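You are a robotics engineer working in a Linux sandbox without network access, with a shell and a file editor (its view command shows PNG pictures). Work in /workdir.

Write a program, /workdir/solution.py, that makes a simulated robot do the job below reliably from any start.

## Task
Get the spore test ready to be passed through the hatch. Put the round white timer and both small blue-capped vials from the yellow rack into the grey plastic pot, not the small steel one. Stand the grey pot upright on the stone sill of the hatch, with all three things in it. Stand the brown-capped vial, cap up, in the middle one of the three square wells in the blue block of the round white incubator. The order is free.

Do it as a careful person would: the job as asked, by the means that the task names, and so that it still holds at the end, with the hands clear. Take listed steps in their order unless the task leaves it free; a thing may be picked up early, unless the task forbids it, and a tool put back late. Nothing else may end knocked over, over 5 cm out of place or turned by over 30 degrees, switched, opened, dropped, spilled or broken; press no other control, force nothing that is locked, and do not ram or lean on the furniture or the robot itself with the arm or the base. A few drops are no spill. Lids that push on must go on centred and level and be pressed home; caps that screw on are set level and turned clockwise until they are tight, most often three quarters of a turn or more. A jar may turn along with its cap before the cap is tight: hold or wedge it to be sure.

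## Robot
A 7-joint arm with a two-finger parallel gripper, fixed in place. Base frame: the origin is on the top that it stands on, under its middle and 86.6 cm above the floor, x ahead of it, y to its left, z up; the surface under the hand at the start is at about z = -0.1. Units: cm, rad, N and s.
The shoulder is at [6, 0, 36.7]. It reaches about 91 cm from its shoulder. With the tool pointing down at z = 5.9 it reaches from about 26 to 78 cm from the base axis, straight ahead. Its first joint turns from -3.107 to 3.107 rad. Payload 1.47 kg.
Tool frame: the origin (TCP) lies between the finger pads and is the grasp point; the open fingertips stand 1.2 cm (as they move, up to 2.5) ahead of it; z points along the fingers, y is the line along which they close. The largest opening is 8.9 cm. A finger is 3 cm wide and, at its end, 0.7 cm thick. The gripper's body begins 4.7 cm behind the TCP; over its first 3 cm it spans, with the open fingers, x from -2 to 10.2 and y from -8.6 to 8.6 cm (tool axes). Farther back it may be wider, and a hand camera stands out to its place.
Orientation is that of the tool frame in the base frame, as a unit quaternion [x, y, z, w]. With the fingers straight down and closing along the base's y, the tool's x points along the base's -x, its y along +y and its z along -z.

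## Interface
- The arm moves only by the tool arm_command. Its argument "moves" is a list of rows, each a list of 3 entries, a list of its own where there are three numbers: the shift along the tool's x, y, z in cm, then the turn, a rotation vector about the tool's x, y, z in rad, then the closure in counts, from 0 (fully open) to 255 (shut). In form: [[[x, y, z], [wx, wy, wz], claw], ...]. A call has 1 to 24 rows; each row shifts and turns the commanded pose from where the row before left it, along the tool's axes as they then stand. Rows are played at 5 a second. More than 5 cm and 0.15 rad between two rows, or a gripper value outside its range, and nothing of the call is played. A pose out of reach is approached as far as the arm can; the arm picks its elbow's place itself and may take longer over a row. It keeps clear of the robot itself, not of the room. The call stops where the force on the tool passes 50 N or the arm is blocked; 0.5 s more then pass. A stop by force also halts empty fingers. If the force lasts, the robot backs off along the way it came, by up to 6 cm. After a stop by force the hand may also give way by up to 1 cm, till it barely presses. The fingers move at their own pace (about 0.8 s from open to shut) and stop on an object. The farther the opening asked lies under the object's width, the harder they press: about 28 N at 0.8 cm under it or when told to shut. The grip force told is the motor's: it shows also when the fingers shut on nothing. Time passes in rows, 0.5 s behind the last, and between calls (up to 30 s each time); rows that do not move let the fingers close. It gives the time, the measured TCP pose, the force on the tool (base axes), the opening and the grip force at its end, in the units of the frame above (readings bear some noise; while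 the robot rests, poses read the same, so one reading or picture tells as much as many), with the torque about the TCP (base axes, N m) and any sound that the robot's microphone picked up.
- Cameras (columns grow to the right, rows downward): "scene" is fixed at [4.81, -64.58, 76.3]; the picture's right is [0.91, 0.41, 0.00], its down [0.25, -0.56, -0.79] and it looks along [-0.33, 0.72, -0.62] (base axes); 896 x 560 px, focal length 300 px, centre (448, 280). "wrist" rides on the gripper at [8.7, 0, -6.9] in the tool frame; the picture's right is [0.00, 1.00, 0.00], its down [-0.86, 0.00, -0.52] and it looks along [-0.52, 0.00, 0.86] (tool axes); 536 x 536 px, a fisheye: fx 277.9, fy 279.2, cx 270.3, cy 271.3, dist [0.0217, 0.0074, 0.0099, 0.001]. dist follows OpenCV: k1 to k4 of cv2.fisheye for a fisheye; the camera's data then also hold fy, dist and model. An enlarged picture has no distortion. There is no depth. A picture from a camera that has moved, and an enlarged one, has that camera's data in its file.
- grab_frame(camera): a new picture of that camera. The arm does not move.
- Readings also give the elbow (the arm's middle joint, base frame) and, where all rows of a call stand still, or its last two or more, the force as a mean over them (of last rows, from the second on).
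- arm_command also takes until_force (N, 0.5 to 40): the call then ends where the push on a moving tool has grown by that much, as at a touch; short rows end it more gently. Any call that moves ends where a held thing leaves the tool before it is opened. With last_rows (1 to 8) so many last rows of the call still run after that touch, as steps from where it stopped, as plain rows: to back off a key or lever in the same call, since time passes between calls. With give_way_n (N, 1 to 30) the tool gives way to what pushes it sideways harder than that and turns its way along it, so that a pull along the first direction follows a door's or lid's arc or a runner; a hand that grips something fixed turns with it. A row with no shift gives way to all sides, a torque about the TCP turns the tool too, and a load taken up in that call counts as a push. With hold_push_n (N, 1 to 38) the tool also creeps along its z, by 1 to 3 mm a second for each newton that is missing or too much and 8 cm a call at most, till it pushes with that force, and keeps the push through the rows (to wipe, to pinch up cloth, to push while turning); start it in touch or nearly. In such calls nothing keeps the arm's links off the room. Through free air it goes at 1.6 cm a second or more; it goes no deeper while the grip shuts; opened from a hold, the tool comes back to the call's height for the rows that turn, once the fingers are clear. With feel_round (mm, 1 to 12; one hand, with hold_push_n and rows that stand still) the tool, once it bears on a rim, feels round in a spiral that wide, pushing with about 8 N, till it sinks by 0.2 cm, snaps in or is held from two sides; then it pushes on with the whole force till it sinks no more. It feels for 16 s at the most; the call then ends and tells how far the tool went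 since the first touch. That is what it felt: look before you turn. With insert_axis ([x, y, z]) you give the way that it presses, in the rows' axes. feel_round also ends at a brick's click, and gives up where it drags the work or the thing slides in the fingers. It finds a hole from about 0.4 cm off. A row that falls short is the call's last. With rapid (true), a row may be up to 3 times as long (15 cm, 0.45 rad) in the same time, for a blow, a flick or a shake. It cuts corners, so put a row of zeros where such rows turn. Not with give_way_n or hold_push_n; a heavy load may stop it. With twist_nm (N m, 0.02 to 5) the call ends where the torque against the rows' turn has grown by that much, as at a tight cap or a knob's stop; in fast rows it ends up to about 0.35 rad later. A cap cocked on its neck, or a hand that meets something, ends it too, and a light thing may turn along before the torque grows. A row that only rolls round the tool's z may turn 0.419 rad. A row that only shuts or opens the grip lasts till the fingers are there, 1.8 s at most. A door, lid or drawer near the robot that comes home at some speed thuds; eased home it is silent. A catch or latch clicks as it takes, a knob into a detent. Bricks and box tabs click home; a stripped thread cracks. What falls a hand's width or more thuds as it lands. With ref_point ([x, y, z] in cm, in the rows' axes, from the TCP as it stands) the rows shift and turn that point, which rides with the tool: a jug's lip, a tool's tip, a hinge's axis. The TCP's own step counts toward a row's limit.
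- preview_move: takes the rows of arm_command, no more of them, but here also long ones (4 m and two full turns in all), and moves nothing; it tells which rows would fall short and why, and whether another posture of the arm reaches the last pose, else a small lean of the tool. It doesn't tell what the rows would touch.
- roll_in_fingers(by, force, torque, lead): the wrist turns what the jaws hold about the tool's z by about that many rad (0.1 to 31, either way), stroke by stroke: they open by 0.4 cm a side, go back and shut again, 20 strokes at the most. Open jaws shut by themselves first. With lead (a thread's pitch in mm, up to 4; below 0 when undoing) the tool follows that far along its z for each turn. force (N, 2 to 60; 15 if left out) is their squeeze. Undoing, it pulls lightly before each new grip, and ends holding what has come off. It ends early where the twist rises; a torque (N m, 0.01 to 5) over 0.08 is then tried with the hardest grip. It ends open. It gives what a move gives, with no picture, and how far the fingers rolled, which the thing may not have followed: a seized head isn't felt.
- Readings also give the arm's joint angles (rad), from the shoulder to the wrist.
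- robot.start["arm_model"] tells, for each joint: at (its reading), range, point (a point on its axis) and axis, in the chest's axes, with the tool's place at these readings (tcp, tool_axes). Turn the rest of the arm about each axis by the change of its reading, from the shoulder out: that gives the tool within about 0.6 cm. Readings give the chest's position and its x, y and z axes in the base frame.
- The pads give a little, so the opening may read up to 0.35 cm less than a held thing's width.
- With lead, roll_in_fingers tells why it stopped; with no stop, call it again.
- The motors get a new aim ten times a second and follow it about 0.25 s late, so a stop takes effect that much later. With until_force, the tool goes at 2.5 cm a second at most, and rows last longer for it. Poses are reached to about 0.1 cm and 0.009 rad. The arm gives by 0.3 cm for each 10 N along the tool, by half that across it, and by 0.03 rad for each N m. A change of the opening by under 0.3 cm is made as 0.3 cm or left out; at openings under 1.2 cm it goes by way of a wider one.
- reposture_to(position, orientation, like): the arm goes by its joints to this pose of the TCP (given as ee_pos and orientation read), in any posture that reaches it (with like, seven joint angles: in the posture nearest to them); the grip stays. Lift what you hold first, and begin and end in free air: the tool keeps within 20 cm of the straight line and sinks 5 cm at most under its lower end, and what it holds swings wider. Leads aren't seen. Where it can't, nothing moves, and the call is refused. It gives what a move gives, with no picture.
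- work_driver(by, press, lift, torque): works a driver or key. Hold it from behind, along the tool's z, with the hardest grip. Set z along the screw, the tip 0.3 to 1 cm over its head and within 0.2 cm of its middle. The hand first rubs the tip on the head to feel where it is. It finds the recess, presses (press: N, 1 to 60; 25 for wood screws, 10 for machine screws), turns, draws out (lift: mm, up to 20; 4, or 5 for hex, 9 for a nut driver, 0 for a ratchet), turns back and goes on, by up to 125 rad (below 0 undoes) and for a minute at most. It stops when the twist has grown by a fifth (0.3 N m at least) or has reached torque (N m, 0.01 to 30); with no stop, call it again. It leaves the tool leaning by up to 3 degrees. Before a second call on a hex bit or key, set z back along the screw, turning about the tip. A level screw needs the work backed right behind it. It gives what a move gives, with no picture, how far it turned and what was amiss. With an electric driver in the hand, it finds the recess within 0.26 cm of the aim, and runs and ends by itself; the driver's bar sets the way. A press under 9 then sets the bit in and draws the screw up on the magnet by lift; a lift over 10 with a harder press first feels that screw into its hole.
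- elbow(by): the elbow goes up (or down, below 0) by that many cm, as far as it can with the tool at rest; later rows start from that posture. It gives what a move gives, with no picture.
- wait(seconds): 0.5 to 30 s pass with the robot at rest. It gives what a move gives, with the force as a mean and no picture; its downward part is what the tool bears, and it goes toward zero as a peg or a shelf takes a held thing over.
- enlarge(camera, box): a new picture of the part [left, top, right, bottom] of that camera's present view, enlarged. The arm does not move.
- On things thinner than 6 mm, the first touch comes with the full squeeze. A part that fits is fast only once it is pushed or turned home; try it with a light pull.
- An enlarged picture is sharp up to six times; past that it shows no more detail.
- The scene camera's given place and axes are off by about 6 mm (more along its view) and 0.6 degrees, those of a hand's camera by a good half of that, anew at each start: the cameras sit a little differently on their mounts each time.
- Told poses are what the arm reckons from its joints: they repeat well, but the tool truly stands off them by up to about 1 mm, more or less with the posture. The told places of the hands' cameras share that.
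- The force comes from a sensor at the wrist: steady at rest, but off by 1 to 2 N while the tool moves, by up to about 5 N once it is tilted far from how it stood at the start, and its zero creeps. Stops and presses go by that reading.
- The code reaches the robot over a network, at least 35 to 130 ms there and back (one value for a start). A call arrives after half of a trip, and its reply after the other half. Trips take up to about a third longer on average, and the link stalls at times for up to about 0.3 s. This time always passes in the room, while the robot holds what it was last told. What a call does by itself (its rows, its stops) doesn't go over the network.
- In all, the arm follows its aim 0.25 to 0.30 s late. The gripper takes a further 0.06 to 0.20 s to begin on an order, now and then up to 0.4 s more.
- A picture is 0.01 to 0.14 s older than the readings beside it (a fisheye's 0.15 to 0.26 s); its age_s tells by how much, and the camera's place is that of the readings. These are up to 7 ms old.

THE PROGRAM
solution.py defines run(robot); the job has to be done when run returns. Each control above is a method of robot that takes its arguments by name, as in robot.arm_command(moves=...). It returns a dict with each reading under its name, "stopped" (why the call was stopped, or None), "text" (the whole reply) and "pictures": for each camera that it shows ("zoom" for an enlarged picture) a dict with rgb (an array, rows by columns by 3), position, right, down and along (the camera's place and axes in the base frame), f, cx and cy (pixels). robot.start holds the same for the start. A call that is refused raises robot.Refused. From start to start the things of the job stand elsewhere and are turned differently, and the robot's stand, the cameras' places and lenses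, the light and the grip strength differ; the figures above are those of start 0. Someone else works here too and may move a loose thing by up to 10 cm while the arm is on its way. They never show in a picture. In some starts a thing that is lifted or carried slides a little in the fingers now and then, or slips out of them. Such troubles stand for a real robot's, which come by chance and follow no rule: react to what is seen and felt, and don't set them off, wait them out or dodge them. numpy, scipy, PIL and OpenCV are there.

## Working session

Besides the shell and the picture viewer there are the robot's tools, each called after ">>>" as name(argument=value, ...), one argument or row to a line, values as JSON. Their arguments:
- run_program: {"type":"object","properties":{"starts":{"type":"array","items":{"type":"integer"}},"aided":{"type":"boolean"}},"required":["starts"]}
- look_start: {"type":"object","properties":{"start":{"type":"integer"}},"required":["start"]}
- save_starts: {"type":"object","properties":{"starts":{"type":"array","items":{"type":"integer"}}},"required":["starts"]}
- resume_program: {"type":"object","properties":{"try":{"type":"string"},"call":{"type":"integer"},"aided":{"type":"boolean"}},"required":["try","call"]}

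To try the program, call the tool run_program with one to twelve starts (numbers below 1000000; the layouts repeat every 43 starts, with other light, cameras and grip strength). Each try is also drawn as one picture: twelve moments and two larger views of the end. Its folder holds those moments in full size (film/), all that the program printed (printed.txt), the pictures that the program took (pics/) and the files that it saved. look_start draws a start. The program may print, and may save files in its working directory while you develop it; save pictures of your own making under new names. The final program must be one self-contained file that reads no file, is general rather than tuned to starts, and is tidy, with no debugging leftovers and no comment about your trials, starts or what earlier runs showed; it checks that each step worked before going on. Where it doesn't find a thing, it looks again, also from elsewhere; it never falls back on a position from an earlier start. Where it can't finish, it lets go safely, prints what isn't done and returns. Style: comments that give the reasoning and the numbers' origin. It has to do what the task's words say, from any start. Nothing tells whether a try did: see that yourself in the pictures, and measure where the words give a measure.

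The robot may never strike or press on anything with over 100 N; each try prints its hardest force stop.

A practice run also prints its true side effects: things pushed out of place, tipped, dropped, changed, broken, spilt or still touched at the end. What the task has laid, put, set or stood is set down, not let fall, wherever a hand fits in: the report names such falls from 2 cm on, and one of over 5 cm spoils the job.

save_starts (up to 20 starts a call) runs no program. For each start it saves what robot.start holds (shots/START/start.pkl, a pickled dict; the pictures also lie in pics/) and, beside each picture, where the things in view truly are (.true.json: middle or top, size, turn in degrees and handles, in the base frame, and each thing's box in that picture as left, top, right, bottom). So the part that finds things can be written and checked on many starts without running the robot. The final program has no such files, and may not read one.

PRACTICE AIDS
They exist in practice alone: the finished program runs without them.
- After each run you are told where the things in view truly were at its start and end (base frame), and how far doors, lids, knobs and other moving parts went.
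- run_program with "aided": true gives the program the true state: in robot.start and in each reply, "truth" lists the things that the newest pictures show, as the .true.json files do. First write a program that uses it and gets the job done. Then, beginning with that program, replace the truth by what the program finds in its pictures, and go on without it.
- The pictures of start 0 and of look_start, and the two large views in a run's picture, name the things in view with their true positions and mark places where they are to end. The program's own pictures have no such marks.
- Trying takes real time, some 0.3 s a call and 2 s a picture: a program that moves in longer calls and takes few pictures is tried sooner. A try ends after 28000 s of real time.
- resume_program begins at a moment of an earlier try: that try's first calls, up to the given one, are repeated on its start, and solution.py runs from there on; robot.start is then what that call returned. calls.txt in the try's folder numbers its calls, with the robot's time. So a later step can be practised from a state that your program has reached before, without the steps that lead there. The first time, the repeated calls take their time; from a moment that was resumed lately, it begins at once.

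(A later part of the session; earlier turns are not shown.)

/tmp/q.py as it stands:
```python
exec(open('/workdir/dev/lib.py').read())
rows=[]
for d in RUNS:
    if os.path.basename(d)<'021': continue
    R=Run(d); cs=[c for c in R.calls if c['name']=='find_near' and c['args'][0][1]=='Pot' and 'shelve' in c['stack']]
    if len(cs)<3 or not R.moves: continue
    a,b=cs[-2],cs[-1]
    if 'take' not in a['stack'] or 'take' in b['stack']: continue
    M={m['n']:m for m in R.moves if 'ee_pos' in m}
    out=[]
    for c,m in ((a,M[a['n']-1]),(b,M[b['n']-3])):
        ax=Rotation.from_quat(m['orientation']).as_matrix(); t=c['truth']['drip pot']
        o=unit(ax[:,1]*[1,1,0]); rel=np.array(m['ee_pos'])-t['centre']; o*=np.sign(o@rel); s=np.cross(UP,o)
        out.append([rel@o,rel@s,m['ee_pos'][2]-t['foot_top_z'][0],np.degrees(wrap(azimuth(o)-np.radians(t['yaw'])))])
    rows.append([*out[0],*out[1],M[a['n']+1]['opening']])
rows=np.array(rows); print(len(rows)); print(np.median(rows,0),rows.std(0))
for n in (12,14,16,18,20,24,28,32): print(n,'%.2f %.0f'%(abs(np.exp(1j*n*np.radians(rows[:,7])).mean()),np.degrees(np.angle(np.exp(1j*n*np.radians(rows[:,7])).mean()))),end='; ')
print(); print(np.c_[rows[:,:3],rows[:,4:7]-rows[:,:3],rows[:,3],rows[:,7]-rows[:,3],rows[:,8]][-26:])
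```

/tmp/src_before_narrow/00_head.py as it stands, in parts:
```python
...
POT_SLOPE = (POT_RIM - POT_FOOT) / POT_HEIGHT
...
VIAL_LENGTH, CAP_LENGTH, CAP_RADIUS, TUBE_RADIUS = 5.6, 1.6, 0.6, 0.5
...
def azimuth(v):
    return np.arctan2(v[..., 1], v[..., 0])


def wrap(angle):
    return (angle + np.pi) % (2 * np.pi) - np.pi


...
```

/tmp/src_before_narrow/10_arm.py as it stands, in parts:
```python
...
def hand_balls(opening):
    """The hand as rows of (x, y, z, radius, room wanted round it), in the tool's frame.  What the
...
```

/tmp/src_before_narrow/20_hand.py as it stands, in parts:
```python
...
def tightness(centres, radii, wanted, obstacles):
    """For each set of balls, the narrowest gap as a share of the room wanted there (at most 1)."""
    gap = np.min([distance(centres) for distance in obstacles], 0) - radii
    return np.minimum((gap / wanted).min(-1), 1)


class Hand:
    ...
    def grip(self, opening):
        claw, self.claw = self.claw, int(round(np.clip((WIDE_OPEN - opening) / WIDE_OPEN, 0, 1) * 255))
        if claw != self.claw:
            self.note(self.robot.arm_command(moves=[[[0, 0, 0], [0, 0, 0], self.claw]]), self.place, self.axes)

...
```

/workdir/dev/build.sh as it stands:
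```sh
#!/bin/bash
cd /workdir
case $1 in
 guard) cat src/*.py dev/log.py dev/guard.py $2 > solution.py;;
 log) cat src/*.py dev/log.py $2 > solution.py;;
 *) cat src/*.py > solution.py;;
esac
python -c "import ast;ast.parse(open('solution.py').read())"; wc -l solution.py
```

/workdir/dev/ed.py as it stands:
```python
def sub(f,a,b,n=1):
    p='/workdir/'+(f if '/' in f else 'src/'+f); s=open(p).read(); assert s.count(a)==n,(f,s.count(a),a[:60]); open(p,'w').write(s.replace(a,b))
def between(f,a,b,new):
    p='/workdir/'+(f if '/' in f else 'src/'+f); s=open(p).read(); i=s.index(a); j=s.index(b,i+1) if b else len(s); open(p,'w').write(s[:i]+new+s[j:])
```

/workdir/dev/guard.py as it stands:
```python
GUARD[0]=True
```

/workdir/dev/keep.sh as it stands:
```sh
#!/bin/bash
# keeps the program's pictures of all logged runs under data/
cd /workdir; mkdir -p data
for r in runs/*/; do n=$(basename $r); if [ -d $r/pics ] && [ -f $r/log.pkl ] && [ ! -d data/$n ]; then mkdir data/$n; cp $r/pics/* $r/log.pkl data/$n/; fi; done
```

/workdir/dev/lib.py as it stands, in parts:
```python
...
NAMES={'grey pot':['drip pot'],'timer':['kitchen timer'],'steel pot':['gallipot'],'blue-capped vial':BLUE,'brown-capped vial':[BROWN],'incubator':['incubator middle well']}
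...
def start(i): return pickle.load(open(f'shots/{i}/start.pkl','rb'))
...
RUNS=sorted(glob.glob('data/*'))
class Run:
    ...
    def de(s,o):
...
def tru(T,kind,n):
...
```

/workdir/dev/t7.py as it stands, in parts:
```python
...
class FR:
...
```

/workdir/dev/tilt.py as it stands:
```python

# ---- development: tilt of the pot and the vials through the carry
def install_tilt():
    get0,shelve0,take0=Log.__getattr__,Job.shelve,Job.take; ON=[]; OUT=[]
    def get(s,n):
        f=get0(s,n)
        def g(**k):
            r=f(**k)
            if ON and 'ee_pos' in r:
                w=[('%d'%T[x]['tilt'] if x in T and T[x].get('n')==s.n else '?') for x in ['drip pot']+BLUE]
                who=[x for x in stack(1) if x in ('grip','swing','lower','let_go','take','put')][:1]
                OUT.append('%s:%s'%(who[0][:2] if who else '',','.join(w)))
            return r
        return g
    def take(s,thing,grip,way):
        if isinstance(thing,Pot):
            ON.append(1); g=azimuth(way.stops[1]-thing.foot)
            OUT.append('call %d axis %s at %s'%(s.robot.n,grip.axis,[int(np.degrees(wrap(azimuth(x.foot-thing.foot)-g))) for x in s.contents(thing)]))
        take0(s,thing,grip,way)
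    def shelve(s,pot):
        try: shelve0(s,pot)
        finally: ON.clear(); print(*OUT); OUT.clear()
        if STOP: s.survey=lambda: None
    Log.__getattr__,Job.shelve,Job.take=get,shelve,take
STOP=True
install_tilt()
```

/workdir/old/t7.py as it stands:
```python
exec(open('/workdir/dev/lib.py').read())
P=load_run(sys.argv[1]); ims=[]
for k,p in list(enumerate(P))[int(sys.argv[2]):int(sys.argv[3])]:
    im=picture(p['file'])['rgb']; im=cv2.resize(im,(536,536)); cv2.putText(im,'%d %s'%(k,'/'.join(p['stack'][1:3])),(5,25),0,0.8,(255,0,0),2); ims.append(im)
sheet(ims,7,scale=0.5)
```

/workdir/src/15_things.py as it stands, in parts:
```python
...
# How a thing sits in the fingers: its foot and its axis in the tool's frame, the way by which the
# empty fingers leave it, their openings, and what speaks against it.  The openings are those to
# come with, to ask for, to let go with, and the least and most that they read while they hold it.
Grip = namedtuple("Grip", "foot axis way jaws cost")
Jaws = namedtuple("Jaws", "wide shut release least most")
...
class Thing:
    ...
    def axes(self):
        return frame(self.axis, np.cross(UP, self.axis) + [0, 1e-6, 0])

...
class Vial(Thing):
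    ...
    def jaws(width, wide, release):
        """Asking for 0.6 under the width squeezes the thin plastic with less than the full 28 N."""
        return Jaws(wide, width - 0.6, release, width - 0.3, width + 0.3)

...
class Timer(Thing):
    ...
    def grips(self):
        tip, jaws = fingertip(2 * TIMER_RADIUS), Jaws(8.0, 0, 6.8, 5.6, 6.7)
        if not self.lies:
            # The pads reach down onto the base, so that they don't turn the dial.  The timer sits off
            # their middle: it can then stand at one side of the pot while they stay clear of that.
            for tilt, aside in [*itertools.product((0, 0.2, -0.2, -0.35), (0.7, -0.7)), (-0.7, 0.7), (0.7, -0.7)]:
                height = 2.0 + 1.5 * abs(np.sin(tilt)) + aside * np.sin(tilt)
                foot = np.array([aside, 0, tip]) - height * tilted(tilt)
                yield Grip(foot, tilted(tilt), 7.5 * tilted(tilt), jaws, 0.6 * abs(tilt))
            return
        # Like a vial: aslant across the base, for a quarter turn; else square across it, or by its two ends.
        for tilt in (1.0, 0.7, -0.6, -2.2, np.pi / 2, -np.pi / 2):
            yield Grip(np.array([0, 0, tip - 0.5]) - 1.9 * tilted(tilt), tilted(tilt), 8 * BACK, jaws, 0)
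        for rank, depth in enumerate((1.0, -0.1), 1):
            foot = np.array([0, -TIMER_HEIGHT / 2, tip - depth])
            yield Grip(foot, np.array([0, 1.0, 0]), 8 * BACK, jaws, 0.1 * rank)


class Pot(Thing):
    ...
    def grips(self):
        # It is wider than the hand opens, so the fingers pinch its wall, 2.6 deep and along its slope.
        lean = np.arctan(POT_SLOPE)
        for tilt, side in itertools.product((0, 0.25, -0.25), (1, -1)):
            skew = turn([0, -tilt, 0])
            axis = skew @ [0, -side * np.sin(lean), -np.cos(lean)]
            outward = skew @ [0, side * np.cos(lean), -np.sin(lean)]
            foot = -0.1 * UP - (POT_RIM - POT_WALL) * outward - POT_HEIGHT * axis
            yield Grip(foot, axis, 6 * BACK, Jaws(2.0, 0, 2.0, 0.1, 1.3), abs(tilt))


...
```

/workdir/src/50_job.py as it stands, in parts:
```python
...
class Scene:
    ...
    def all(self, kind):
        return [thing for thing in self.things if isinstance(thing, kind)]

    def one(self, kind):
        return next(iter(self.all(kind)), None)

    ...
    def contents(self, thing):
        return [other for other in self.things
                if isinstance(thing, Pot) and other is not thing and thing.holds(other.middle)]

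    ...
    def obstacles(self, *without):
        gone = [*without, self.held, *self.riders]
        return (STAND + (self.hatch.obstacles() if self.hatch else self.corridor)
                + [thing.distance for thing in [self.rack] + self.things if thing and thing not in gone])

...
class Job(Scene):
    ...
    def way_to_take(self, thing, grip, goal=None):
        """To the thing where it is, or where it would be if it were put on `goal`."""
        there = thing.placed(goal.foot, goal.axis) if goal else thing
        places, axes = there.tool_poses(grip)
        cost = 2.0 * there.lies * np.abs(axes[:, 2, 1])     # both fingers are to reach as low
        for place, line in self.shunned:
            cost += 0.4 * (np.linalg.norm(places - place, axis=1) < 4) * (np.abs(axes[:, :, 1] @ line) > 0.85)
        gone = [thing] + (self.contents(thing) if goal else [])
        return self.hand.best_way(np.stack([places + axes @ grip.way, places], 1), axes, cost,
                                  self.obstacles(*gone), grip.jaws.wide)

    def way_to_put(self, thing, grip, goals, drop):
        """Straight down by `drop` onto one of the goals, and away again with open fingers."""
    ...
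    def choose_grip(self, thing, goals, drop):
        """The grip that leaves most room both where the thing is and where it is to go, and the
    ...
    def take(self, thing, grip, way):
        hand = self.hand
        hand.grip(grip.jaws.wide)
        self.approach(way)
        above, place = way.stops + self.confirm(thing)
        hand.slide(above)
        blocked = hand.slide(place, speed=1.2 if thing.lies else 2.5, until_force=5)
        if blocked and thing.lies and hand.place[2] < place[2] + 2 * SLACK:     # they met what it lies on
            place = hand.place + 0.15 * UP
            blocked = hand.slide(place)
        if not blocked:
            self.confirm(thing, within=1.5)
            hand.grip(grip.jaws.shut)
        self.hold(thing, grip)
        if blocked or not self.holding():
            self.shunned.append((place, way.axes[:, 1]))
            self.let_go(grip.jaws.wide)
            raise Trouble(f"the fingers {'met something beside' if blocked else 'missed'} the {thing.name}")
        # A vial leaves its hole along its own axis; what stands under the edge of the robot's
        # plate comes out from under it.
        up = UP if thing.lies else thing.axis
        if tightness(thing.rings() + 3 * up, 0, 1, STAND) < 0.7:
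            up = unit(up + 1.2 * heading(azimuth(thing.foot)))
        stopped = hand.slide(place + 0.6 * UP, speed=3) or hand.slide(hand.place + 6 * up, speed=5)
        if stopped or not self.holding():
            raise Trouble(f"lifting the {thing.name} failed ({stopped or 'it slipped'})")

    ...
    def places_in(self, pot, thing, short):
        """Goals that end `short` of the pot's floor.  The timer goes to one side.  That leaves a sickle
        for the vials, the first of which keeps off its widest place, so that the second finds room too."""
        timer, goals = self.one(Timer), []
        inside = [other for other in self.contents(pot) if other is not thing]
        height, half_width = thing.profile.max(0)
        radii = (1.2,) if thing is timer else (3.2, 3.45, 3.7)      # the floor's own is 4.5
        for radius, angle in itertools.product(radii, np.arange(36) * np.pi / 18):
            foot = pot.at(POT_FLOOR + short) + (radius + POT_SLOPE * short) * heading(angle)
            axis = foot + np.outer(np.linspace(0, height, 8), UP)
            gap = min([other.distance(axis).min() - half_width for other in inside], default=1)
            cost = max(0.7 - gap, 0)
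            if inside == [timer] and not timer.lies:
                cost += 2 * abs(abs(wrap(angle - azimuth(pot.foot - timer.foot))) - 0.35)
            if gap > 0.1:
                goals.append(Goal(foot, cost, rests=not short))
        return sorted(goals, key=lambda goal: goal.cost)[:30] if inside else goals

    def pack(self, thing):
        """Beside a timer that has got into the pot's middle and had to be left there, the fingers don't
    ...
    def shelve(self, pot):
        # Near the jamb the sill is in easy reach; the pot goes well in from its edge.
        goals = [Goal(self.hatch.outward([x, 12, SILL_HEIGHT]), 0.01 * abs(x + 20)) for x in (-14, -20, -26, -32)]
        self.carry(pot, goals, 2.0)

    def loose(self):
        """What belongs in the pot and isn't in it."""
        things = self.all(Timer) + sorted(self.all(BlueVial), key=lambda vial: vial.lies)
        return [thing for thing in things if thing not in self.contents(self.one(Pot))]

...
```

```bash
cd /workdir && sed -i "s/if 'take' not in a/if not a['truth'] or 'take' not in a/" /tmp/q.py && python /tmp/q.py
```

```text
42
[  5.74  -0.07   5.76 -30.01   5.64   0.12   5.76 -27.96   0.66] [ 0.1   0.08  0.07 93.14  0.1   0.36  0.22 94.05  0.25]
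12 0.20 47; 14 0.10 -153; 16 0.29 16; 18 0.09 -70; 20 0.04 -21; 24 0.37 -168; 28 0.34 132; 32 0.32 17; 
[[   5.54   -0.1     5.64   -0.01   -0.29   -0.02 -115.77    2.95    0.3 ]
 [   5.66   -0.06    5.57   -0.2    -0.57   -0.03 -162.06    4.14    0.29]
 [   5.74   -0.02    5.87   -0.15    0.27   -0.01 -155.04   -2.76    0.28]
 [   5.66   -0.03    5.76    0.02   -0.11   -0.03   92.91    0.3     0.88]
 [   5.55   -0.12    5.79    0.19    0.27    0.22   -1.94   -2.87    0.87]
 [   5.56   -0.08    5.65    0.1    -0.23    0.59  -25.      1.98    0.28]
 [   5.54    0.19    5.73    0.04   -0.22    0.04  118.76    2.34    0.76]
 [   5.73    0.1     5.74   -0.13   -0.15    0.06  -69.17    1.15    0.29]
 [   5.88    0.12    5.85   -0.19    0.18    0.03   -7.15   -1.79    0.82]
 [   5.66   -0.05    5.71   -0.02   -0.5    -0.02 -118.94    5.89    0.27]
 [   5.74   -0.01    5.83    0.03   -0.17    0.02   95.13    1.66    0.89]
 [   5.75   -0.1     5.83   -0.05   -0.29    0.03  -35.02    2.11    0.72]
 [   5.67   -0.05    5.75   -0.07    0.37   -0.01 -144.91   -5.      0.68]
 [   5.79    0.05    5.72   -0.06   -0.41    0.03   10.94    5.16    0.64]
 [   5.76   -0.04    5.8    -0.16    0.15    0.02  -49.07   -2.99    0.86]
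 [   5.84   -0.08    5.76   -0.26   -0.2     0.05  110.23    1.91    0.29]
 [   5.69   -0.09    5.8    -0.03   -0.21    0.02  -36.22    2.09    0.75]
 [   5.78   -0.08    5.74   -0.24    0.62   -0.03 -104.05   -7.86    0.3 ]
 [   5.67   -0.12    5.75   -0.04    0.59   -0.02  -61.02   -5.78    0.27]
 [   5.54   -0.03    5.77    0.03    0.73   -0.03  166.07   -8.04    0.41]
 [   5.54   -0.17    5.86    0.12    0.45    0.01   40.1    -2.91    0.84]
 [   5.85    0.05    5.72   -0.27    0.55   -0.01 -104.93   -6.97    0.36]
 [   5.73   -0.05    5.72   -0.25    0.23    0.01  -20.07   -2.12    0.28]
 [   5.8    -0.04    5.78   -0.19    0.63   -0.02 -102.89   -7.26    0.45]
 [   5.8    -0.12    5.79   -0.05    0.33    0.04  -49.91   -6.03    0.84]
 [   5.6    -0.08    5.78    0.02   -0.57   -0.02  103.9     6.96    0.49]]
```

```bash
cd /workdir && rm -rf /tmp/src_v2 && cp -r src /tmp/src_v2 && python - <<'E'
exec(open('dev/ed.py').read())
sub('15_things.py','''The openings are those to
# come with, to ask for, to let go with, and the least and most that they read while they hold it.''','''The openings are those to come
# with, to ask for in turn, to let go with, and the least and most that they read while they hold it.''')
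sub('15_things.py','Jaws(wide, width - 0.6, release','Jaws(wide, [width - 0.6], release')
sub('15_things.py','Jaws(8.0, 0, 6.8','Jaws(8.0, [0], 6.8')
sub('15_things.py','''        lean = np.arctan(POT_SLOPE)
''','''        # That turns it by up to 0.14 rad.  All at once this would topple the vials in it, so the fingers
        # shut in steps of 0.33, about the smallest that they make.
        lean, jaws = np.arctan(POT_SLOPE), Jaws(2.0, np.linspace(1.32, 0, 5), 2.0, 0.1, 1.3)
''')
sub('15_things.py','Jaws(2.0, 0, 2.0, 0.1, 1.3), abs(tilt))','jaws, abs(tilt))')
sub('50_job.py','''            hand.grip(grip.jaws.shut)
''','''            for opening in grip.jaws.shut:
                hand.grip(opening)
''')
E
grep -n "\.shut" src/*.py; dev/build.sh log dev/tilt.py
```

```text
src/50_job.py:305:            for opening in grip.jaws.shut:
1860 solution.py
```

>>> run_program(
  starts=[119,103,100,109,113,116],
  aided=true,
)

```text
start 119: the program ran to its end; ended at 353 s after 198 calls; force stops 0; side effects: none; picture: runs/037_start119/film.png
truly, at the start (base frame, cm): kitchen timer middle [18.3, -27.8, 1.7], turned -36.0 degrees; drip pot middle [34.2, -12.4, 3.0], turned 8.0 degrees; blue-capped control spore vial middle [39.2, -37.7, 3.4], turned -41.0 degrees; blue-capped processed spore vial middle [42.3, -40.5, 3.4], turned -41.0 degrees; hatch sill top [39.9, 28.1, 7.8], turned -41.0 degrees; brown-capped processed spore vial middle [36.0, -35.0, 3.4], turned -41.0 degrees; incubator middle well top [73.8, -46.9, 4.0], turned -41.0 degrees; dial middle [18.3, -27.8, 4.7], turned to 0.0 degrees (shut 0.0, open 355.0); vial rack middle [40.7, -39.1, 1.5], turned -41.0 degrees
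truly, at the end (base frame, cm): kitchen timer middle [54.7, 14.2, 9.9], turned -16.0 degrees; drip pot middle [55.8, 13.4, 10.8], turned -3.0 degrees; blue-capped control spore vial middle [58.2, 12.7, 9.4], turned -168.0 degrees; blue-capped processed spore vial middle [58.6, 14.4, 8.7], turned 21.0 degrees; hatch sill top [39.9, 28.1, 7.8], turned -41.0 degrees; brown-capped processed spore vial middle [73.7, -46.8, 6.8], turned -26.0 degrees; incubator middle well top [73.8, -46.9, 4.0], turned -41.0 degrees; vial rack middle [40.7, -39.1, 1.5], turned -41.0 degrees; gallipot middle [61.8, -25.7, 2.2], turned -41.0 degrees
truly, parts that move: dial turns from 0 (shut) to 355 (open) degrees: 0 at the start, 0 to 0 on the way, 0 at the end; sealer jaw turns from 0 (shut) to 36 (open) degrees: 36 at the start, 36 to 36 on the way, 36 at the end
call 172 axis [ 0.   -0.21 -0.98] at [-118, 80, 41] gr:0,0,0 sw:0,0,0 ta:0,0,0 ta:0,0,0 ta:0,0,0 ta:0,0,0 gr:0,0,0 gr:0,0,0 gr:0,4,88 gr:0,3,88 gr:0,1,88 ta:0,1,89 ta:0,0,89 sw:0,74,89 sw:0,74,89 pu:0,74,89 lo:0,74,89 lo:0,74,88 gr:0,74,88 le:0,74,88 :0,74,88
brown 1.24 dz-0.09; timer 6.16 dz0.41; blue- 1.24 dz0.19; blue- 1.24 dz0.67; grey  0.76 dz-0.14; end t 352.6 calls 198 pics 41 cpu 48

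start 103: the program ran to its end; ended at 326 s after 195 calls; force stops 0; side effects: none; picture: runs/037_start103/film.png
truly, at the start (base frame, cm): kitchen timer middle [26.5, -43.3, 1.0], turned -11.0 degrees; drip pot middle [31.8, -10.1, 2.3], turned -34.0 degrees; blue-capped control spore vial middle [39.0, -41.3, 2.7], turned -47.0 degrees; blue-capped processed spore vial middle [41.9, -44.3, 2.7], turned -47.0 degrees; hatch sill top [45.8, 24.3, 7.1], turned -47.0 degrees; brown-capped processed spore vial middle [36.1, -38.2, 2.7], turned -47.0 degrees; incubator middle well top [72.7, -53.6, 3.3], turned -47.0 degrees; hatch right bolt middle [64.6, -12.0, 56.5], slid to 0.0 (shut 0.0, open 4.0); gallipot middle [62.7, -31.4, 1.5], turned -47.0 degrees; vial rack middle [40.4, -42.8, 0.8], turned -47.0 degrees; dial middle [26.5, -43.3, 4.0], turned to 0.0 degrees (shut 0.0, open 355.0)
truly, at the end (base frame, cm): kitchen timer middle [59.1, 8.4, 9.2], turned 8.0 degrees; drip pot middle [60.2, 7.5, 10.1], turned -45.0 degrees; blue-capped control spore vial middle [60.9, 4.4, 8.0], turned -82.0 degrees; blue-capped processed spore vial middle [62.6, 6.6, 8.5], turned -20.0 degrees; hatch sill top [45.8, 24.3, 7.1], turned -47.0 degrees; brown-capped processed spore vial middle [72.6, -53.6, 6.1], turned 161.0 degrees; incubator middle well top [72.7, -53.6, 3.3], turned -47.0 degrees; vial rack middle [40.4, -42.8, 0.8], turned -47.0 degrees; gallipot middle [62.7, -31.4, 1.5], turned -47.0 degrees
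truly, parts that move: hatch right bolt slides from 0 (shut) to 40 (open) mm: 0 at the start, 0 to 0 on the way, 0 at the end; dial turns from 0 (shut) to 355 (open) degrees: 0 at the start, 0 to 0 on the way, 0 at the end; sealer jaw turns from 0 (shut) to 36 (open) degrees: 36 at the start, 36 to 36 on the way, 36 at the end
call 169 axis [ 0.   -0.21 -0.98] at [-119, 80, 39] gr:0,0,0 sw:0,0,0 ta:0,0,0 ta:0,0,0 ta:0,0,0 ta:0,0,0 gr:0,0,0 gr:0,0,0 gr:0,1,4 gr:0,0,2 gr:0,0,3 ta:0,0,4 ta:0,3,4 sw:0,89,78 sw:0,89,78 pu:0,89,78 lo:0,89,78 lo:0,89,78 gr:0,88,78 le:0,88,78 :0,88,78
brown 1.17 dz-0.11; timer 6.16 dz0.30; blue- 1.20 dz0.15; blue- 1.25 dz0.65; grey  0.68 dz-0.15; end t 326.3 calls 195 pics 41 cpu 44

start 100: the program ran to its end; ended at 488 s after 288 calls; force stops 0; side effects: none; picture: runs/037_start100/film.png
truly, at the start (base frame, cm): kitchen timer middle [20.9, -5.3, 1.0], turned 163.0 degrees; drip pot middle [49.1, -7.1, 2.3], turned -130.0 degrees; blue-capped control spore vial middle [39.3, -35.4, 2.6], turned -39.0 degrees; blue-capped processed spore vial middle [42.6, -38.1, 2.6], turned -39.0 degrees; hatch sill top [37.8, 30.4, 7.0], turned -39.0 degrees; brown-capped processed spore vial middle [36.1, -32.8, 2.6], turned -39.0 degrees; incubator middle well top [74.3, -43.4, 3.2], turned -39.0 degrees; vial rack middle [41.0, -36.7, 0.7], turned -39.0 degrees; dial middle [20.9, -5.3, 4.0], turned to 0.0 degrees (shut 0.0, open 355.0); gallipot middle [61.6, -22.6, 1.5], turned -39.0 degrees
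truly, at the end (base frame, cm): kitchen timer middle [53.7, 16.6, 9.2], turned 143.0 degrees; drip pot middle [54.9, 15.9, 10.1], turned -128.0 degrees; blue-capped control spore vial middle [56.9, 13.6, 8.0], turned -37.0 degrees; blue-capped processed spore vial middle [54.6, 13.2, 8.6], turned 75.0 degrees; hatch sill top [37.8, 30.4, 7.0], turned -39.0 degrees; brown-capped processed spore vial middle [74.2, -43.5, 6.0], turned -24.0 degrees; incubator middle well top [74.3, -43.4, 3.2], turned -39.0 degrees; vial rack middle [41.0, -36.7, 0.7], turned -39.0 degrees; gallipot middle [61.6, -22.6, 1.5], turned -39.0 degrees
truly, parts that move: dial turns from 0 (shut) to 355 (open) degrees: 0 at the start, 0 to 0.1 on the way, 0.1 at the end
   ! kitchen timer moved 5.5 t=189.9 call 110 [26.4, -5.9, 1.0] 0
Looking again: the timer isn't where it was.
call 262 axis [ 0.   -0.21 -0.98] at [-102, 93, 45] gr:0,0,0 sw:0,0,0 ta:0,0,0 ta:0,0,0 ta:0,0,0 ta:0,0,0 gr:0,0,0 gr:0,0,0 gr:0,0,0 gr:1,2,3 gr:1,4,1 ta:1,4,5 ta:1,89,23 sw:1,90,23 sw:1,89,22 pu:1,90,22 lo:1,89,22 lo:1,89,22 gr:0,88,14 le:0,88,102 :0,88,102
brown 1.24 dz-0.09; timer 6.16 dz0.27; blue- 1.24 dz0.62; blue- 1.24 dz0.64; grey  0.28 dz-0.06; end t 488.0 calls 288 pics 65 cpu 69

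start 109: the program ran to its end; ended at 345 s after 195 calls; force stops 0; side effects: none; picture: runs/037_start109/film.png
truly, at the start (base frame, cm): kitchen timer middle [25.5, -15.8, 0.8], turned 119.0 degrees; drip pot middle [41.7, -8.6, 2.1], turned -60.0 degrees; blue-capped control spore vial middle [30.6, -40.0, 2.5], turned -45.0 degrees; blue-capped processed spore vial middle [33.6, -43.0, 2.5], turned -45.0 degrees; hatch sill top [36.1, 25.7, 6.9], turned -45.0 degrees; brown-capped processed spore vial middle [27.7, -37.0, 2.5], turned -45.0 degrees; incubator middle well top [64.5, -51.6, 3.1], turned -45.0 degrees; dial middle [25.5, -15.8, 3.9], turned to 0.0 degrees (shut 0.0, open 355.0); gallipot middle [54.1, -29.6, 1.3], turned -45.0 degrees; vial rack middle [32.1, -41.5, 0.6], turned -45.0 degrees
truly, at the end (base frame, cm): drip pot middle [51.4, 9.9, 9.9], turned -54.0 degrees; blue-capped control spore vial middle [54.4, 8.9, 7.8], turned -14.0 degrees; blue-capped processed spore vial middle [51.5, 7.6, 8.3], turned -71.0 degrees; hatch sill top [36.1, 25.7, 6.9], turned -45.0 degrees; brown-capped processed spore vial middle [64.4, -51.5, 5.9], turned -27.0 degrees; incubator middle well top [64.5, -51.6, 3.1], turned -45.0 degrees; vial rack middle [32.1, -41.5, 0.6], turned -45.0 degrees; gallipot middle [54.1, -29.6, 1.3], turned -45.0 degrees
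truly, parts that move: dial turns from 0 (shut) to 355 (open) degrees: 0 at the start, 0 to 0 on the way, 0 at the end; sealer jaw turns from 0 (shut) to 36 (open) degrees: 36 at the start, 36 to 36 on the way, 36 at the end
call 170 axis [ 0.   -0.21 -0.98] at [-103, 94, 55] gr:0,0,0 sw:0,0,0 ta:0,0,0 ta:0,0,0 ta:0,0,0 ta:0,0,0 gr:0,0,0 gr:0,0,0 gr:0,0,0 gr:0,5,2 gr:0,2,2 ta:2,17,5 ta:2,90,79 sw:2,90,79 sw:2,90,80 pu:2,90,79 lo:2,90,79 lo:0,89,78 gr:0,88,78 le:0,88,78 :0,88,78
brown 1.20 dz-0.19; timer 6.20 dz0.37; blue- 1.20 dz0.13; blue- 1.20 dz0.42; grey  0.48 dz-0.20; end t 344.8 calls 195 pics 41 cpu 40

start 113: the program ran to its end; ended at 351 s after 199 calls; force stops 0; side effects: none; picture: runs/037_start113/film.png
truly, at the start (base frame, cm): kitchen timer middle [18.9, -16.8, 1.5], turned -147.0 degrees; drip pot middle [52.1, -19.2, 2.8], turned -130.0 degrees; blue-capped control spore vial middle [36.5, -44.2, 3.2], turned -44.0 degrees; blue-capped processed spore vial middle [39.6, -47.1, 3.2], turned -44.0 degrees; hatch sill top [40.3, 21.6, 7.6], turned -44.0 degrees; brown-capped processed spore vial middle [33.5, -41.2, 3.2], turned -44.0 degrees; incubator middle well top [70.7, -54.9, 3.8], turned -44.0 degrees; dial middle [18.9, -16.8, 4.6], turned to 0.0 degrees (shut 0.0, open 355.0); vial rack middle [38.0, -45.6, 1.3], turned -44.0 degrees; gallipot middle [59.7, -33.2, 2.0], turned -44.0 degrees
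truly, at the end (base frame, cm): kitchen timer middle [55.9, 6.8, 9.7], turned 177.0 degrees; drip pot middle [55.8, 5.3, 10.6], turned -136.0 degrees; blue-capped control spore vial middle [58.4, 3.9, 8.6], turned -26.0 degrees; blue-capped processed spore vial middle [56.1, 3.2, 9.1], turned -74.0 degrees; hatch sill top [40.3, 21.6, 7.6], turned -44.0 degrees; brown-capped processed spore vial middle [70.6, -54.8, 6.6], turned -25.0 degrees; incubator middle well top [70.7, -54.9, 3.8], turned -44.0 degrees; vial rack middle [38.0, -45.6, 1.3], turned -44.0 degrees; gallipot middle [59.7, -33.2, 2.0], turned -44.0 degrees
truly, parts that move: dial turns from 0 (shut) to 355 (open) degrees: 0 at the start, 0 to 0.4 on the way, 0.4 at the end; sealer jaw turns from 0 (shut) to 36 (open) degrees: 36 at the start, 36 to 36 on the way, 36 at the end
call 174 axis [ 0.   -0.21 -0.98] at [-101, 93, 45] gr:0,0,0 sw:0,0,0 ta:0,0,0 ta:0,0,0 ta:0,0,0 ta:0,0,0 gr:0,0,0 gr:0,0,0 gr:0,2,0 gr:0,0,0 gr:0,0,0 ta:3,3,3 ta:6,6,6 sw:6,93,82 sw:6,93,83 pu:6,93,83 lo:6,93,83 lo:0,89,77 gr:0,88,77 le:0,88,77 :0,88,77
brown 1.16 dz-0.08; timer 6.20 dz0.31; blue- 1.20 dz0.16; blue- 1.20 dz0.72; grey  0.88 dz-0.06; end t 351.0 calls 199 pics 41 cpu 45

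start 116: the program ran to its end; ended at 320 s after 195 calls; force stops 0; side effects: blue-capped control spore vial was let fall 2 cm into its place; picture: runs/037_start116/film.png
truly, at the start (base frame, cm): kitchen timer middle [6.2, -25.1, 1.3], turned -149.0 degrees; drip pot middle [47.4, -7.1, 2.6], turned -63.0 degrees; blue-capped control spore vial middle [34.3, -36.0, 3.0], turned -45.0 degrees; blue-capped processed spore vial middle [37.3, -39.0, 3.0], turned -45.0 degrees; hatch sill top [39.5, 29.7, 7.4], turned -45.0 degrees; brown-capped processed spore vial middle [31.4, -33.0, 3.0], turned -45.0 degrees; incubator middle well top [68.3, -47.5, 3.6], turned -45.0 degrees; vial rack middle [35.8, -37.5, 1.1], turned -45.0 degrees; dial middle [6.2, -25.1, 4.4], turned to 0.0 degrees (shut 0.0, open 355.0)
truly, at the end (base frame, cm): drip pot middle [55.6, 14.2, 10.4], turned -55.0 degrees; blue-capped control spore vial middle [53.3, 12.2, 8.3], turned 42.0 degrees; blue-capped processed spore vial middle [58.6, 13.1, 8.3], turned -19.0 degrees; hatch sill top [39.5, 29.7, 7.4], turned -45.0 degrees; brown-capped processed spore vial middle [68.3, -47.5, 6.4], turned -54.0 degrees; incubator middle well top [68.3, -47.5, 3.6], turned -45.0 degrees; vial rack middle [35.8, -37.5, 1.1], turned -45.0 degrees; gallipot middle [57.8, -25.5, 1.8], turned -45.0 degrees
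truly, parts that move: dial turns from 0 (shut) to 355 (open) degrees: 0 at the start, 0 to 0.8 on the way, 0.7 at the end; sealer jaw turns from 0 (shut) to 36 (open) degrees: 36 at the start, 36 to 36 on the way, 36 at the end
call 170 axis [ 0.   -0.21 -0.98] at [-104, 94, 45] gr:0,0,0 sw:0,0,0 ta:0,0,0 ta:0,0,0 ta:0,0,0 ta:0,0,0 gr:0,0,0 gr:0,0,0 gr:0,4,88 gr:0,3,88 gr:0,3,88 ta:1,2,90 ta:1,1,90 sw:1,31,90 sw:3,34,91 pu:3,35,91 lo:3,35,91 lo:1,37,89 gr:0,36,88 le:0,88,88 :0,88,88
brown 1.23 dz-0.04; timer 6.16 dz0.37; blue- 1.20 dz0.14; blue- 1.20 dz0.17; grey  0.56 dz-0.00; end t 319.9 calls 195 pics 41 cpu 42
```

```bash
cd /workdir && dev/keep.sh; cp /tmp/final_v2.py solution.py
```

```text
(no output)
```

```bash
cd /workdir && cp /tmp/src_v2/*.py src/ && python - <<'E'
exec(open('dev/ed.py').read())
sub('50_job.py','''        gone = [thing] + (self.contents(thing) if goal else [])
''','''        # The vials in the pot may topple as it is carried; one that leant on a finger would fall when that left.
        for vial in set(self.contents(thing)) & set(self.all(Vial)):
            cost += 0.3 * np.maximum(VIAL_LENGTH + 1.5 - np.linalg.norm(places - vial.cap, axis=1), 0)
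        gone = [thing] + (self.contents(thing) if goal else [])
''')
sub('50_job.py','''That leaves a sickle
        for the vials, the first of which keeps off its widest place, so that the second finds room too."""''','''That leaves a sickle:
        one half is for the first vial, the middle for the second, and the other half for gripping the pot."""''')
sub('50_job.py','timer.foot))) - 0.35)','timer.foot))) - 0.7)')
E
cat > /tmp/v3.py <<'E'
__name__='x'; src=open('/workdir/dev/t7.py').read(); exec(src)
if sys.argv[2]=='old':
    for _f in sorted(glob.glob('/tmp/src_v2/50*.py')): exec(open(_f).read())
def mk(n,d): x=object.__new__(globals()[n]); vars(x).update(d); return x
for d in [d for d in RUNS if os.path.basename(d)[:3] in ('021','036','037')]:
    R=Run(d); J=Job(FR(start(int(d.split('start')[1])%43))); J.hatch=R.hatch
    T=next(c['truth'] for c in R.calls if 'drip pot' in c['truth'] and 'gallipot' in c['truth'])
    J.things=[tru(T,k,n) for k in (Pot,Timer,SteelPot,BlueVial,Block) for n in NAMES[k.name]]
    J.rack=R.de([c for c in R.calls if c['name']=='find_rack'][1]['result']); out=[]
    def room(w,k,o,obs):
        b=hand_balls(o); return tightness(w.stops[k]+b[:,:3]@w.axes.T,*b[:,3:].T,obs)
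    def move(thing,goals,drop=3.0,onto=None):
        c=J.choose_grip(thing,goals,drop)
        if c:
            w=J.way_to_put(thing,c[0],goals,drop); g=goals[w.index//24]
            if isinstance(thing,Pot):
                a=azimuth(c[1].stops[1]-thing.foot); out.append('pot %.2f tilt %.2f %s'%(room(c[1],1,2.0,J.obstacles(thing)),c[0].axis[0],[int(np.degrees(wrap(azimuth(x.foot-thing.foot)-a))) for x in J.contents(thing)]))
            else: out.append('%.2f'%room(w,1,c[0].jaws.release,J.obstacles(thing)))
            thing.foot,thing.axis=g.foot,g.axis
        else: out.append('none')
        return bool(c)
    J.move=move
    try:
        for t in J.loose(): J.pack(t)
        J.shelve(J.one(Pot))
    except Trouble as e: out.append(str(e))
    print(R.name,*out,flush=True)
E
export OMP_NUM_THREADS=1; python /tmp/v3.py 0 old > /tmp/a0.txt 2>&1 & python /tmp/v3.py 0 new > /tmp/a1.txt 2>&1; wait; paste /tmp/a0.txt <(cut -d' ' -f2- /tmp/a1.txt)
```

```text
Traceback (most recent call last):	(most recent call last):
  File "/tmp/v3.py", line 7, in <module>	 File "/tmp/v3.py", line 7, in <module>
    T=next(c['truth'] for c in R.calls if 'drip pot' in c['truth'] and 'gallipot' in c['truth'])	   T=next(c['truth'] for c in R.calls if 'drip pot' in c['truth'] and 'gallipot' in c['truth'])
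StopIteration	StopIteration
```

```bash
cd /workdir && sed -i "s/('021','036','037')/('016','036','037')/" /tmp/v3.py; export OMP_NUM_THREADS=1; python /tmp/v3.py 0 old > /tmp/a0.txt 2>&1 & python /tmp/v3.py 0 new > /tmp/a1.txt 2>&1; wait; paste /tmp/a0.txt <(cut -d' ' -f2- /tmp/a1.txt)
```

```text
016_37 0.81 0.20 0.20 pot 1.00 tilt 0.00 [-104, 95, 55]	0.81 0.04 0.20 pot 0.83 tilt 0.00 [-90, 59, 110]
016_38 0.44 0.20 0.20 pot 1.00 tilt 0.00 [-119, 40, 80]	0.44 0.04 0.20 pot 0.83 tilt 0.00 [90, -119, -70]
016_39 0.81 0.20 0.20 pot 1.00 tilt 0.00 [-119, 40, 80]	0.81 0.04 0.20 pot 0.83 tilt 0.00 [90, -119, -70]
016_40 0.81 0.20 0.20 pot 1.00 tilt 0.00 [-119, 40, 80]	0.81 0.04 0.20 pot 0.83 tilt 0.00 [-90, 119, 70]
016_41 0.81 0.20 0.20 pot 1.00 tilt 0.00 [-119, 40, 80]	0.81 0.04 0.20 pot 0.83 tilt 0.00 [90, -119, -70]
016_44 0.81 0.20 0.20 pot 1.00 tilt 0.00 [-105, 95, 55]	0.81 0.04 0.20 pot 1.00 tilt 0.00 [-105, 104, 55]
016_45 0.81 0.20 0.21 pot 1.00 tilt 0.00 [-105, 95, 55]	0.81 0.04 0.21 pot 1.00 tilt 0.00 [-105, 104, 55]
016_46 0.81 0.20 0.20 pot 1.00 tilt 0.00 [-119, 80, 40]	0.81 0.04 0.20 pot 0.83 tilt 0.00 [90, -119, -70]
016_47 0.81 0.20 0.20 pot 1.00 tilt 0.00 [-119, 80, 40]	0.81 0.04 0.20 pot 0.83 tilt 0.00 [-90, 59, 109]
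016_48 0.81 0.20 0.20 pot 1.00 tilt 0.00 [-119, 39, 80]	0.81 0.04 0.20 pot 0.83 tilt 0.00 [90, -120, -69]
016_49 0.81 0.20 0.20 pot 1.00 tilt 0.00 [-119, 80, 39]	0.81 0.04 0.20 pot 0.83 tilt 0.00 [-89, 120, 70]
016_50 0.81 0.20 0.20 pot 1.00 tilt 0.00 [-120, 80, 40]	0.81 0.04 0.20 pot 0.83 tilt 0.00 [-90, 120, 70]
036_100 0.44 0.20 0.20 pot 1.00 tilt 0.00 [-119, 80, 39]	0.44 0.04 0.20 pot 0.83 tilt 0.00 [-89, 59, 110]
036_109 0.81 0.20 0.20 pot 1.00 tilt 0.00 [-104, 95, 55]	0.81 0.04 0.20 pot 1.00 tilt 0.00 [-104, 104, 55]
036_113 0.81 0.20 0.20 pot 1.00 tilt 0.00 [-119, 40, 80]	0.81 0.04 0.20 pot 0.83 tilt 0.00 [-89, 120, 70]
036_116 0.81 0.20 0.20 pot 1.00 tilt 0.00 [-104, 95, 55]	0.81 0.04 0.20 pot 0.83 tilt 0.00 [-90, 119, 70]
036_117 0.81 0.20 0.20 pot 1.00 tilt 0.00 [-120, 80, 40]	0.81 0.04 0.20 pot 0.83 tilt 0.00 [-90, 119, 70]
036_97 0.81 0.20 0.20 pot 1.00 tilt 0.00 [-119, 40, 80]	0.81 0.04 0.20 pot 0.83 tilt 0.00 [90, -120, -70]
037_100 0.44 0.20 0.20 pot 1.00 tilt 0.00 [-119, 80, 39]	0.44 0.04 0.20 pot 0.83 tilt 0.00 [-89, 59, 110]
037_103 0.81 0.20 0.20 pot 1.00 tilt 0.00 [-120, 40, 80]	0.81 0.04 0.20 pot 0.83 tilt 0.00 [90, -120, -70]
037_109 0.81 0.20 0.20 pot 1.00 tilt 0.00 [-104, 95, 55]	0.81 0.04 0.20 pot 1.00 tilt 0.00 [-104, 104, 55]
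037_113 0.81 0.20 0.20 pot 1.00 tilt 0.00 [-119, 40, 80]	0.81 0.04 0.20 pot 0.83 tilt 0.00 [-89, 120, 70]
037_116 0.81 0.20 0.20 pot 1.00 tilt 0.00 [-104, 95, 55]	0.81 0.04 0.20 pot 0.83 tilt 0.00 [-90, 119, 70]
037_119 0.81 0.20 0.20 pot 1.00 tilt 0.00 [-119, 39, 80]	0.81 0.04 0.20 pot 0.83 tilt 0.00 [90, -120, -70]
```

```bash
cd /workdir && cp /tmp/src_v2/*.py src/ && python - <<'E'
exec(open('dev/ed.py').read())
sub('50_job.py','''        gone = [thing] + (self.contents(thing) if goal else [])
''','''        # A vial may topple in the carried pot, and one that leant on a finger would fall when that
        # left.  So the grip likes to be a vial's length and half a finger's width away from each.
        for vial in set(self.contents(thing)) & set(self.all(Vial)):
            cost += 0.3 * np.maximum(VIAL_LENGTH + 1.5 - np.linalg.norm(places - vial.cap, axis=1), 0)
        gone = [thing] + (self.contents(thing) if goal else [])
''')
E
export OMP_NUM_THREADS=1; time python /tmp/v3.py 0 new | cut -d' ' -f2- | sort | uniq -c
```

```text
      2 0.44 0.20 0.20 pot 0.83 tilt 0.00 [-89, 110, 70]
      1 0.44 0.20 0.20 pot 0.83 tilt 0.00 [-90, 70, 109]
      1 0.81 0.20 0.20 pot 0.83 tilt 0.00 [-89, 110, 70]
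      1 0.81 0.20 0.20 pot 0.83 tilt 0.00 [-89, 69, 109]
      2 0.81 0.20 0.20 pot 0.83 tilt 0.00 [-89, 70, 109]
      2 0.81 0.20 0.20 pot 0.83 tilt 0.00 [-89, 70, 110]
      1 0.81 0.20 0.20 pot 0.83 tilt 0.00 [-90, 109, 69]
      2 0.81 0.20 0.20 pot 0.83 tilt 0.00 [-90, 109, 70]
      3 0.81 0.20 0.20 pot 0.83 tilt 0.00 [-90, 110, 70]
      4 0.81 0.20 0.20 pot 0.83 tilt 0.00 [-90, 70, 109]
      1 0.81 0.20 0.20 pot 0.83 tilt 0.00 [89, -69, -109]
      1 0.81 0.20 0.20 pot 0.83 tilt 0.00 [89, -70, -109]
      2 0.81 0.20 0.20 pot 1.00 tilt 0.00 [-104, 95, 55]
      1 0.81 0.20 0.21 pot 1.00 tilt 0.00 [104, -54, -95]
real	1m32.723s
user	1m32.416s
sys	0m0.145s
```

```bash
cd /workdir && dev/build.sh && awk 'length>116' solution.py; diff /tmp/final_v2.py solution.py; cp solution.py /tmp/final_v3.py; md5sum solution.py
```

```text
1735 solution.py
1451a1452,1455
>         # A vial may topple in the carried pot, and one that leant on a finger would fall when that
>         # left.  So the grip likes to be a vial's length and half a finger's width away from each.
>         for vial in set(self.contents(thing)) & set(self.all(Vial)):
>             cost += 0.3 * np.maximum(VIAL_LENGTH + 1.5 - np.linalg.norm(places - vial.cap, axis=1), 0)
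3e46b92d7c95a17eed43439c6aa003b6  solution.py
```

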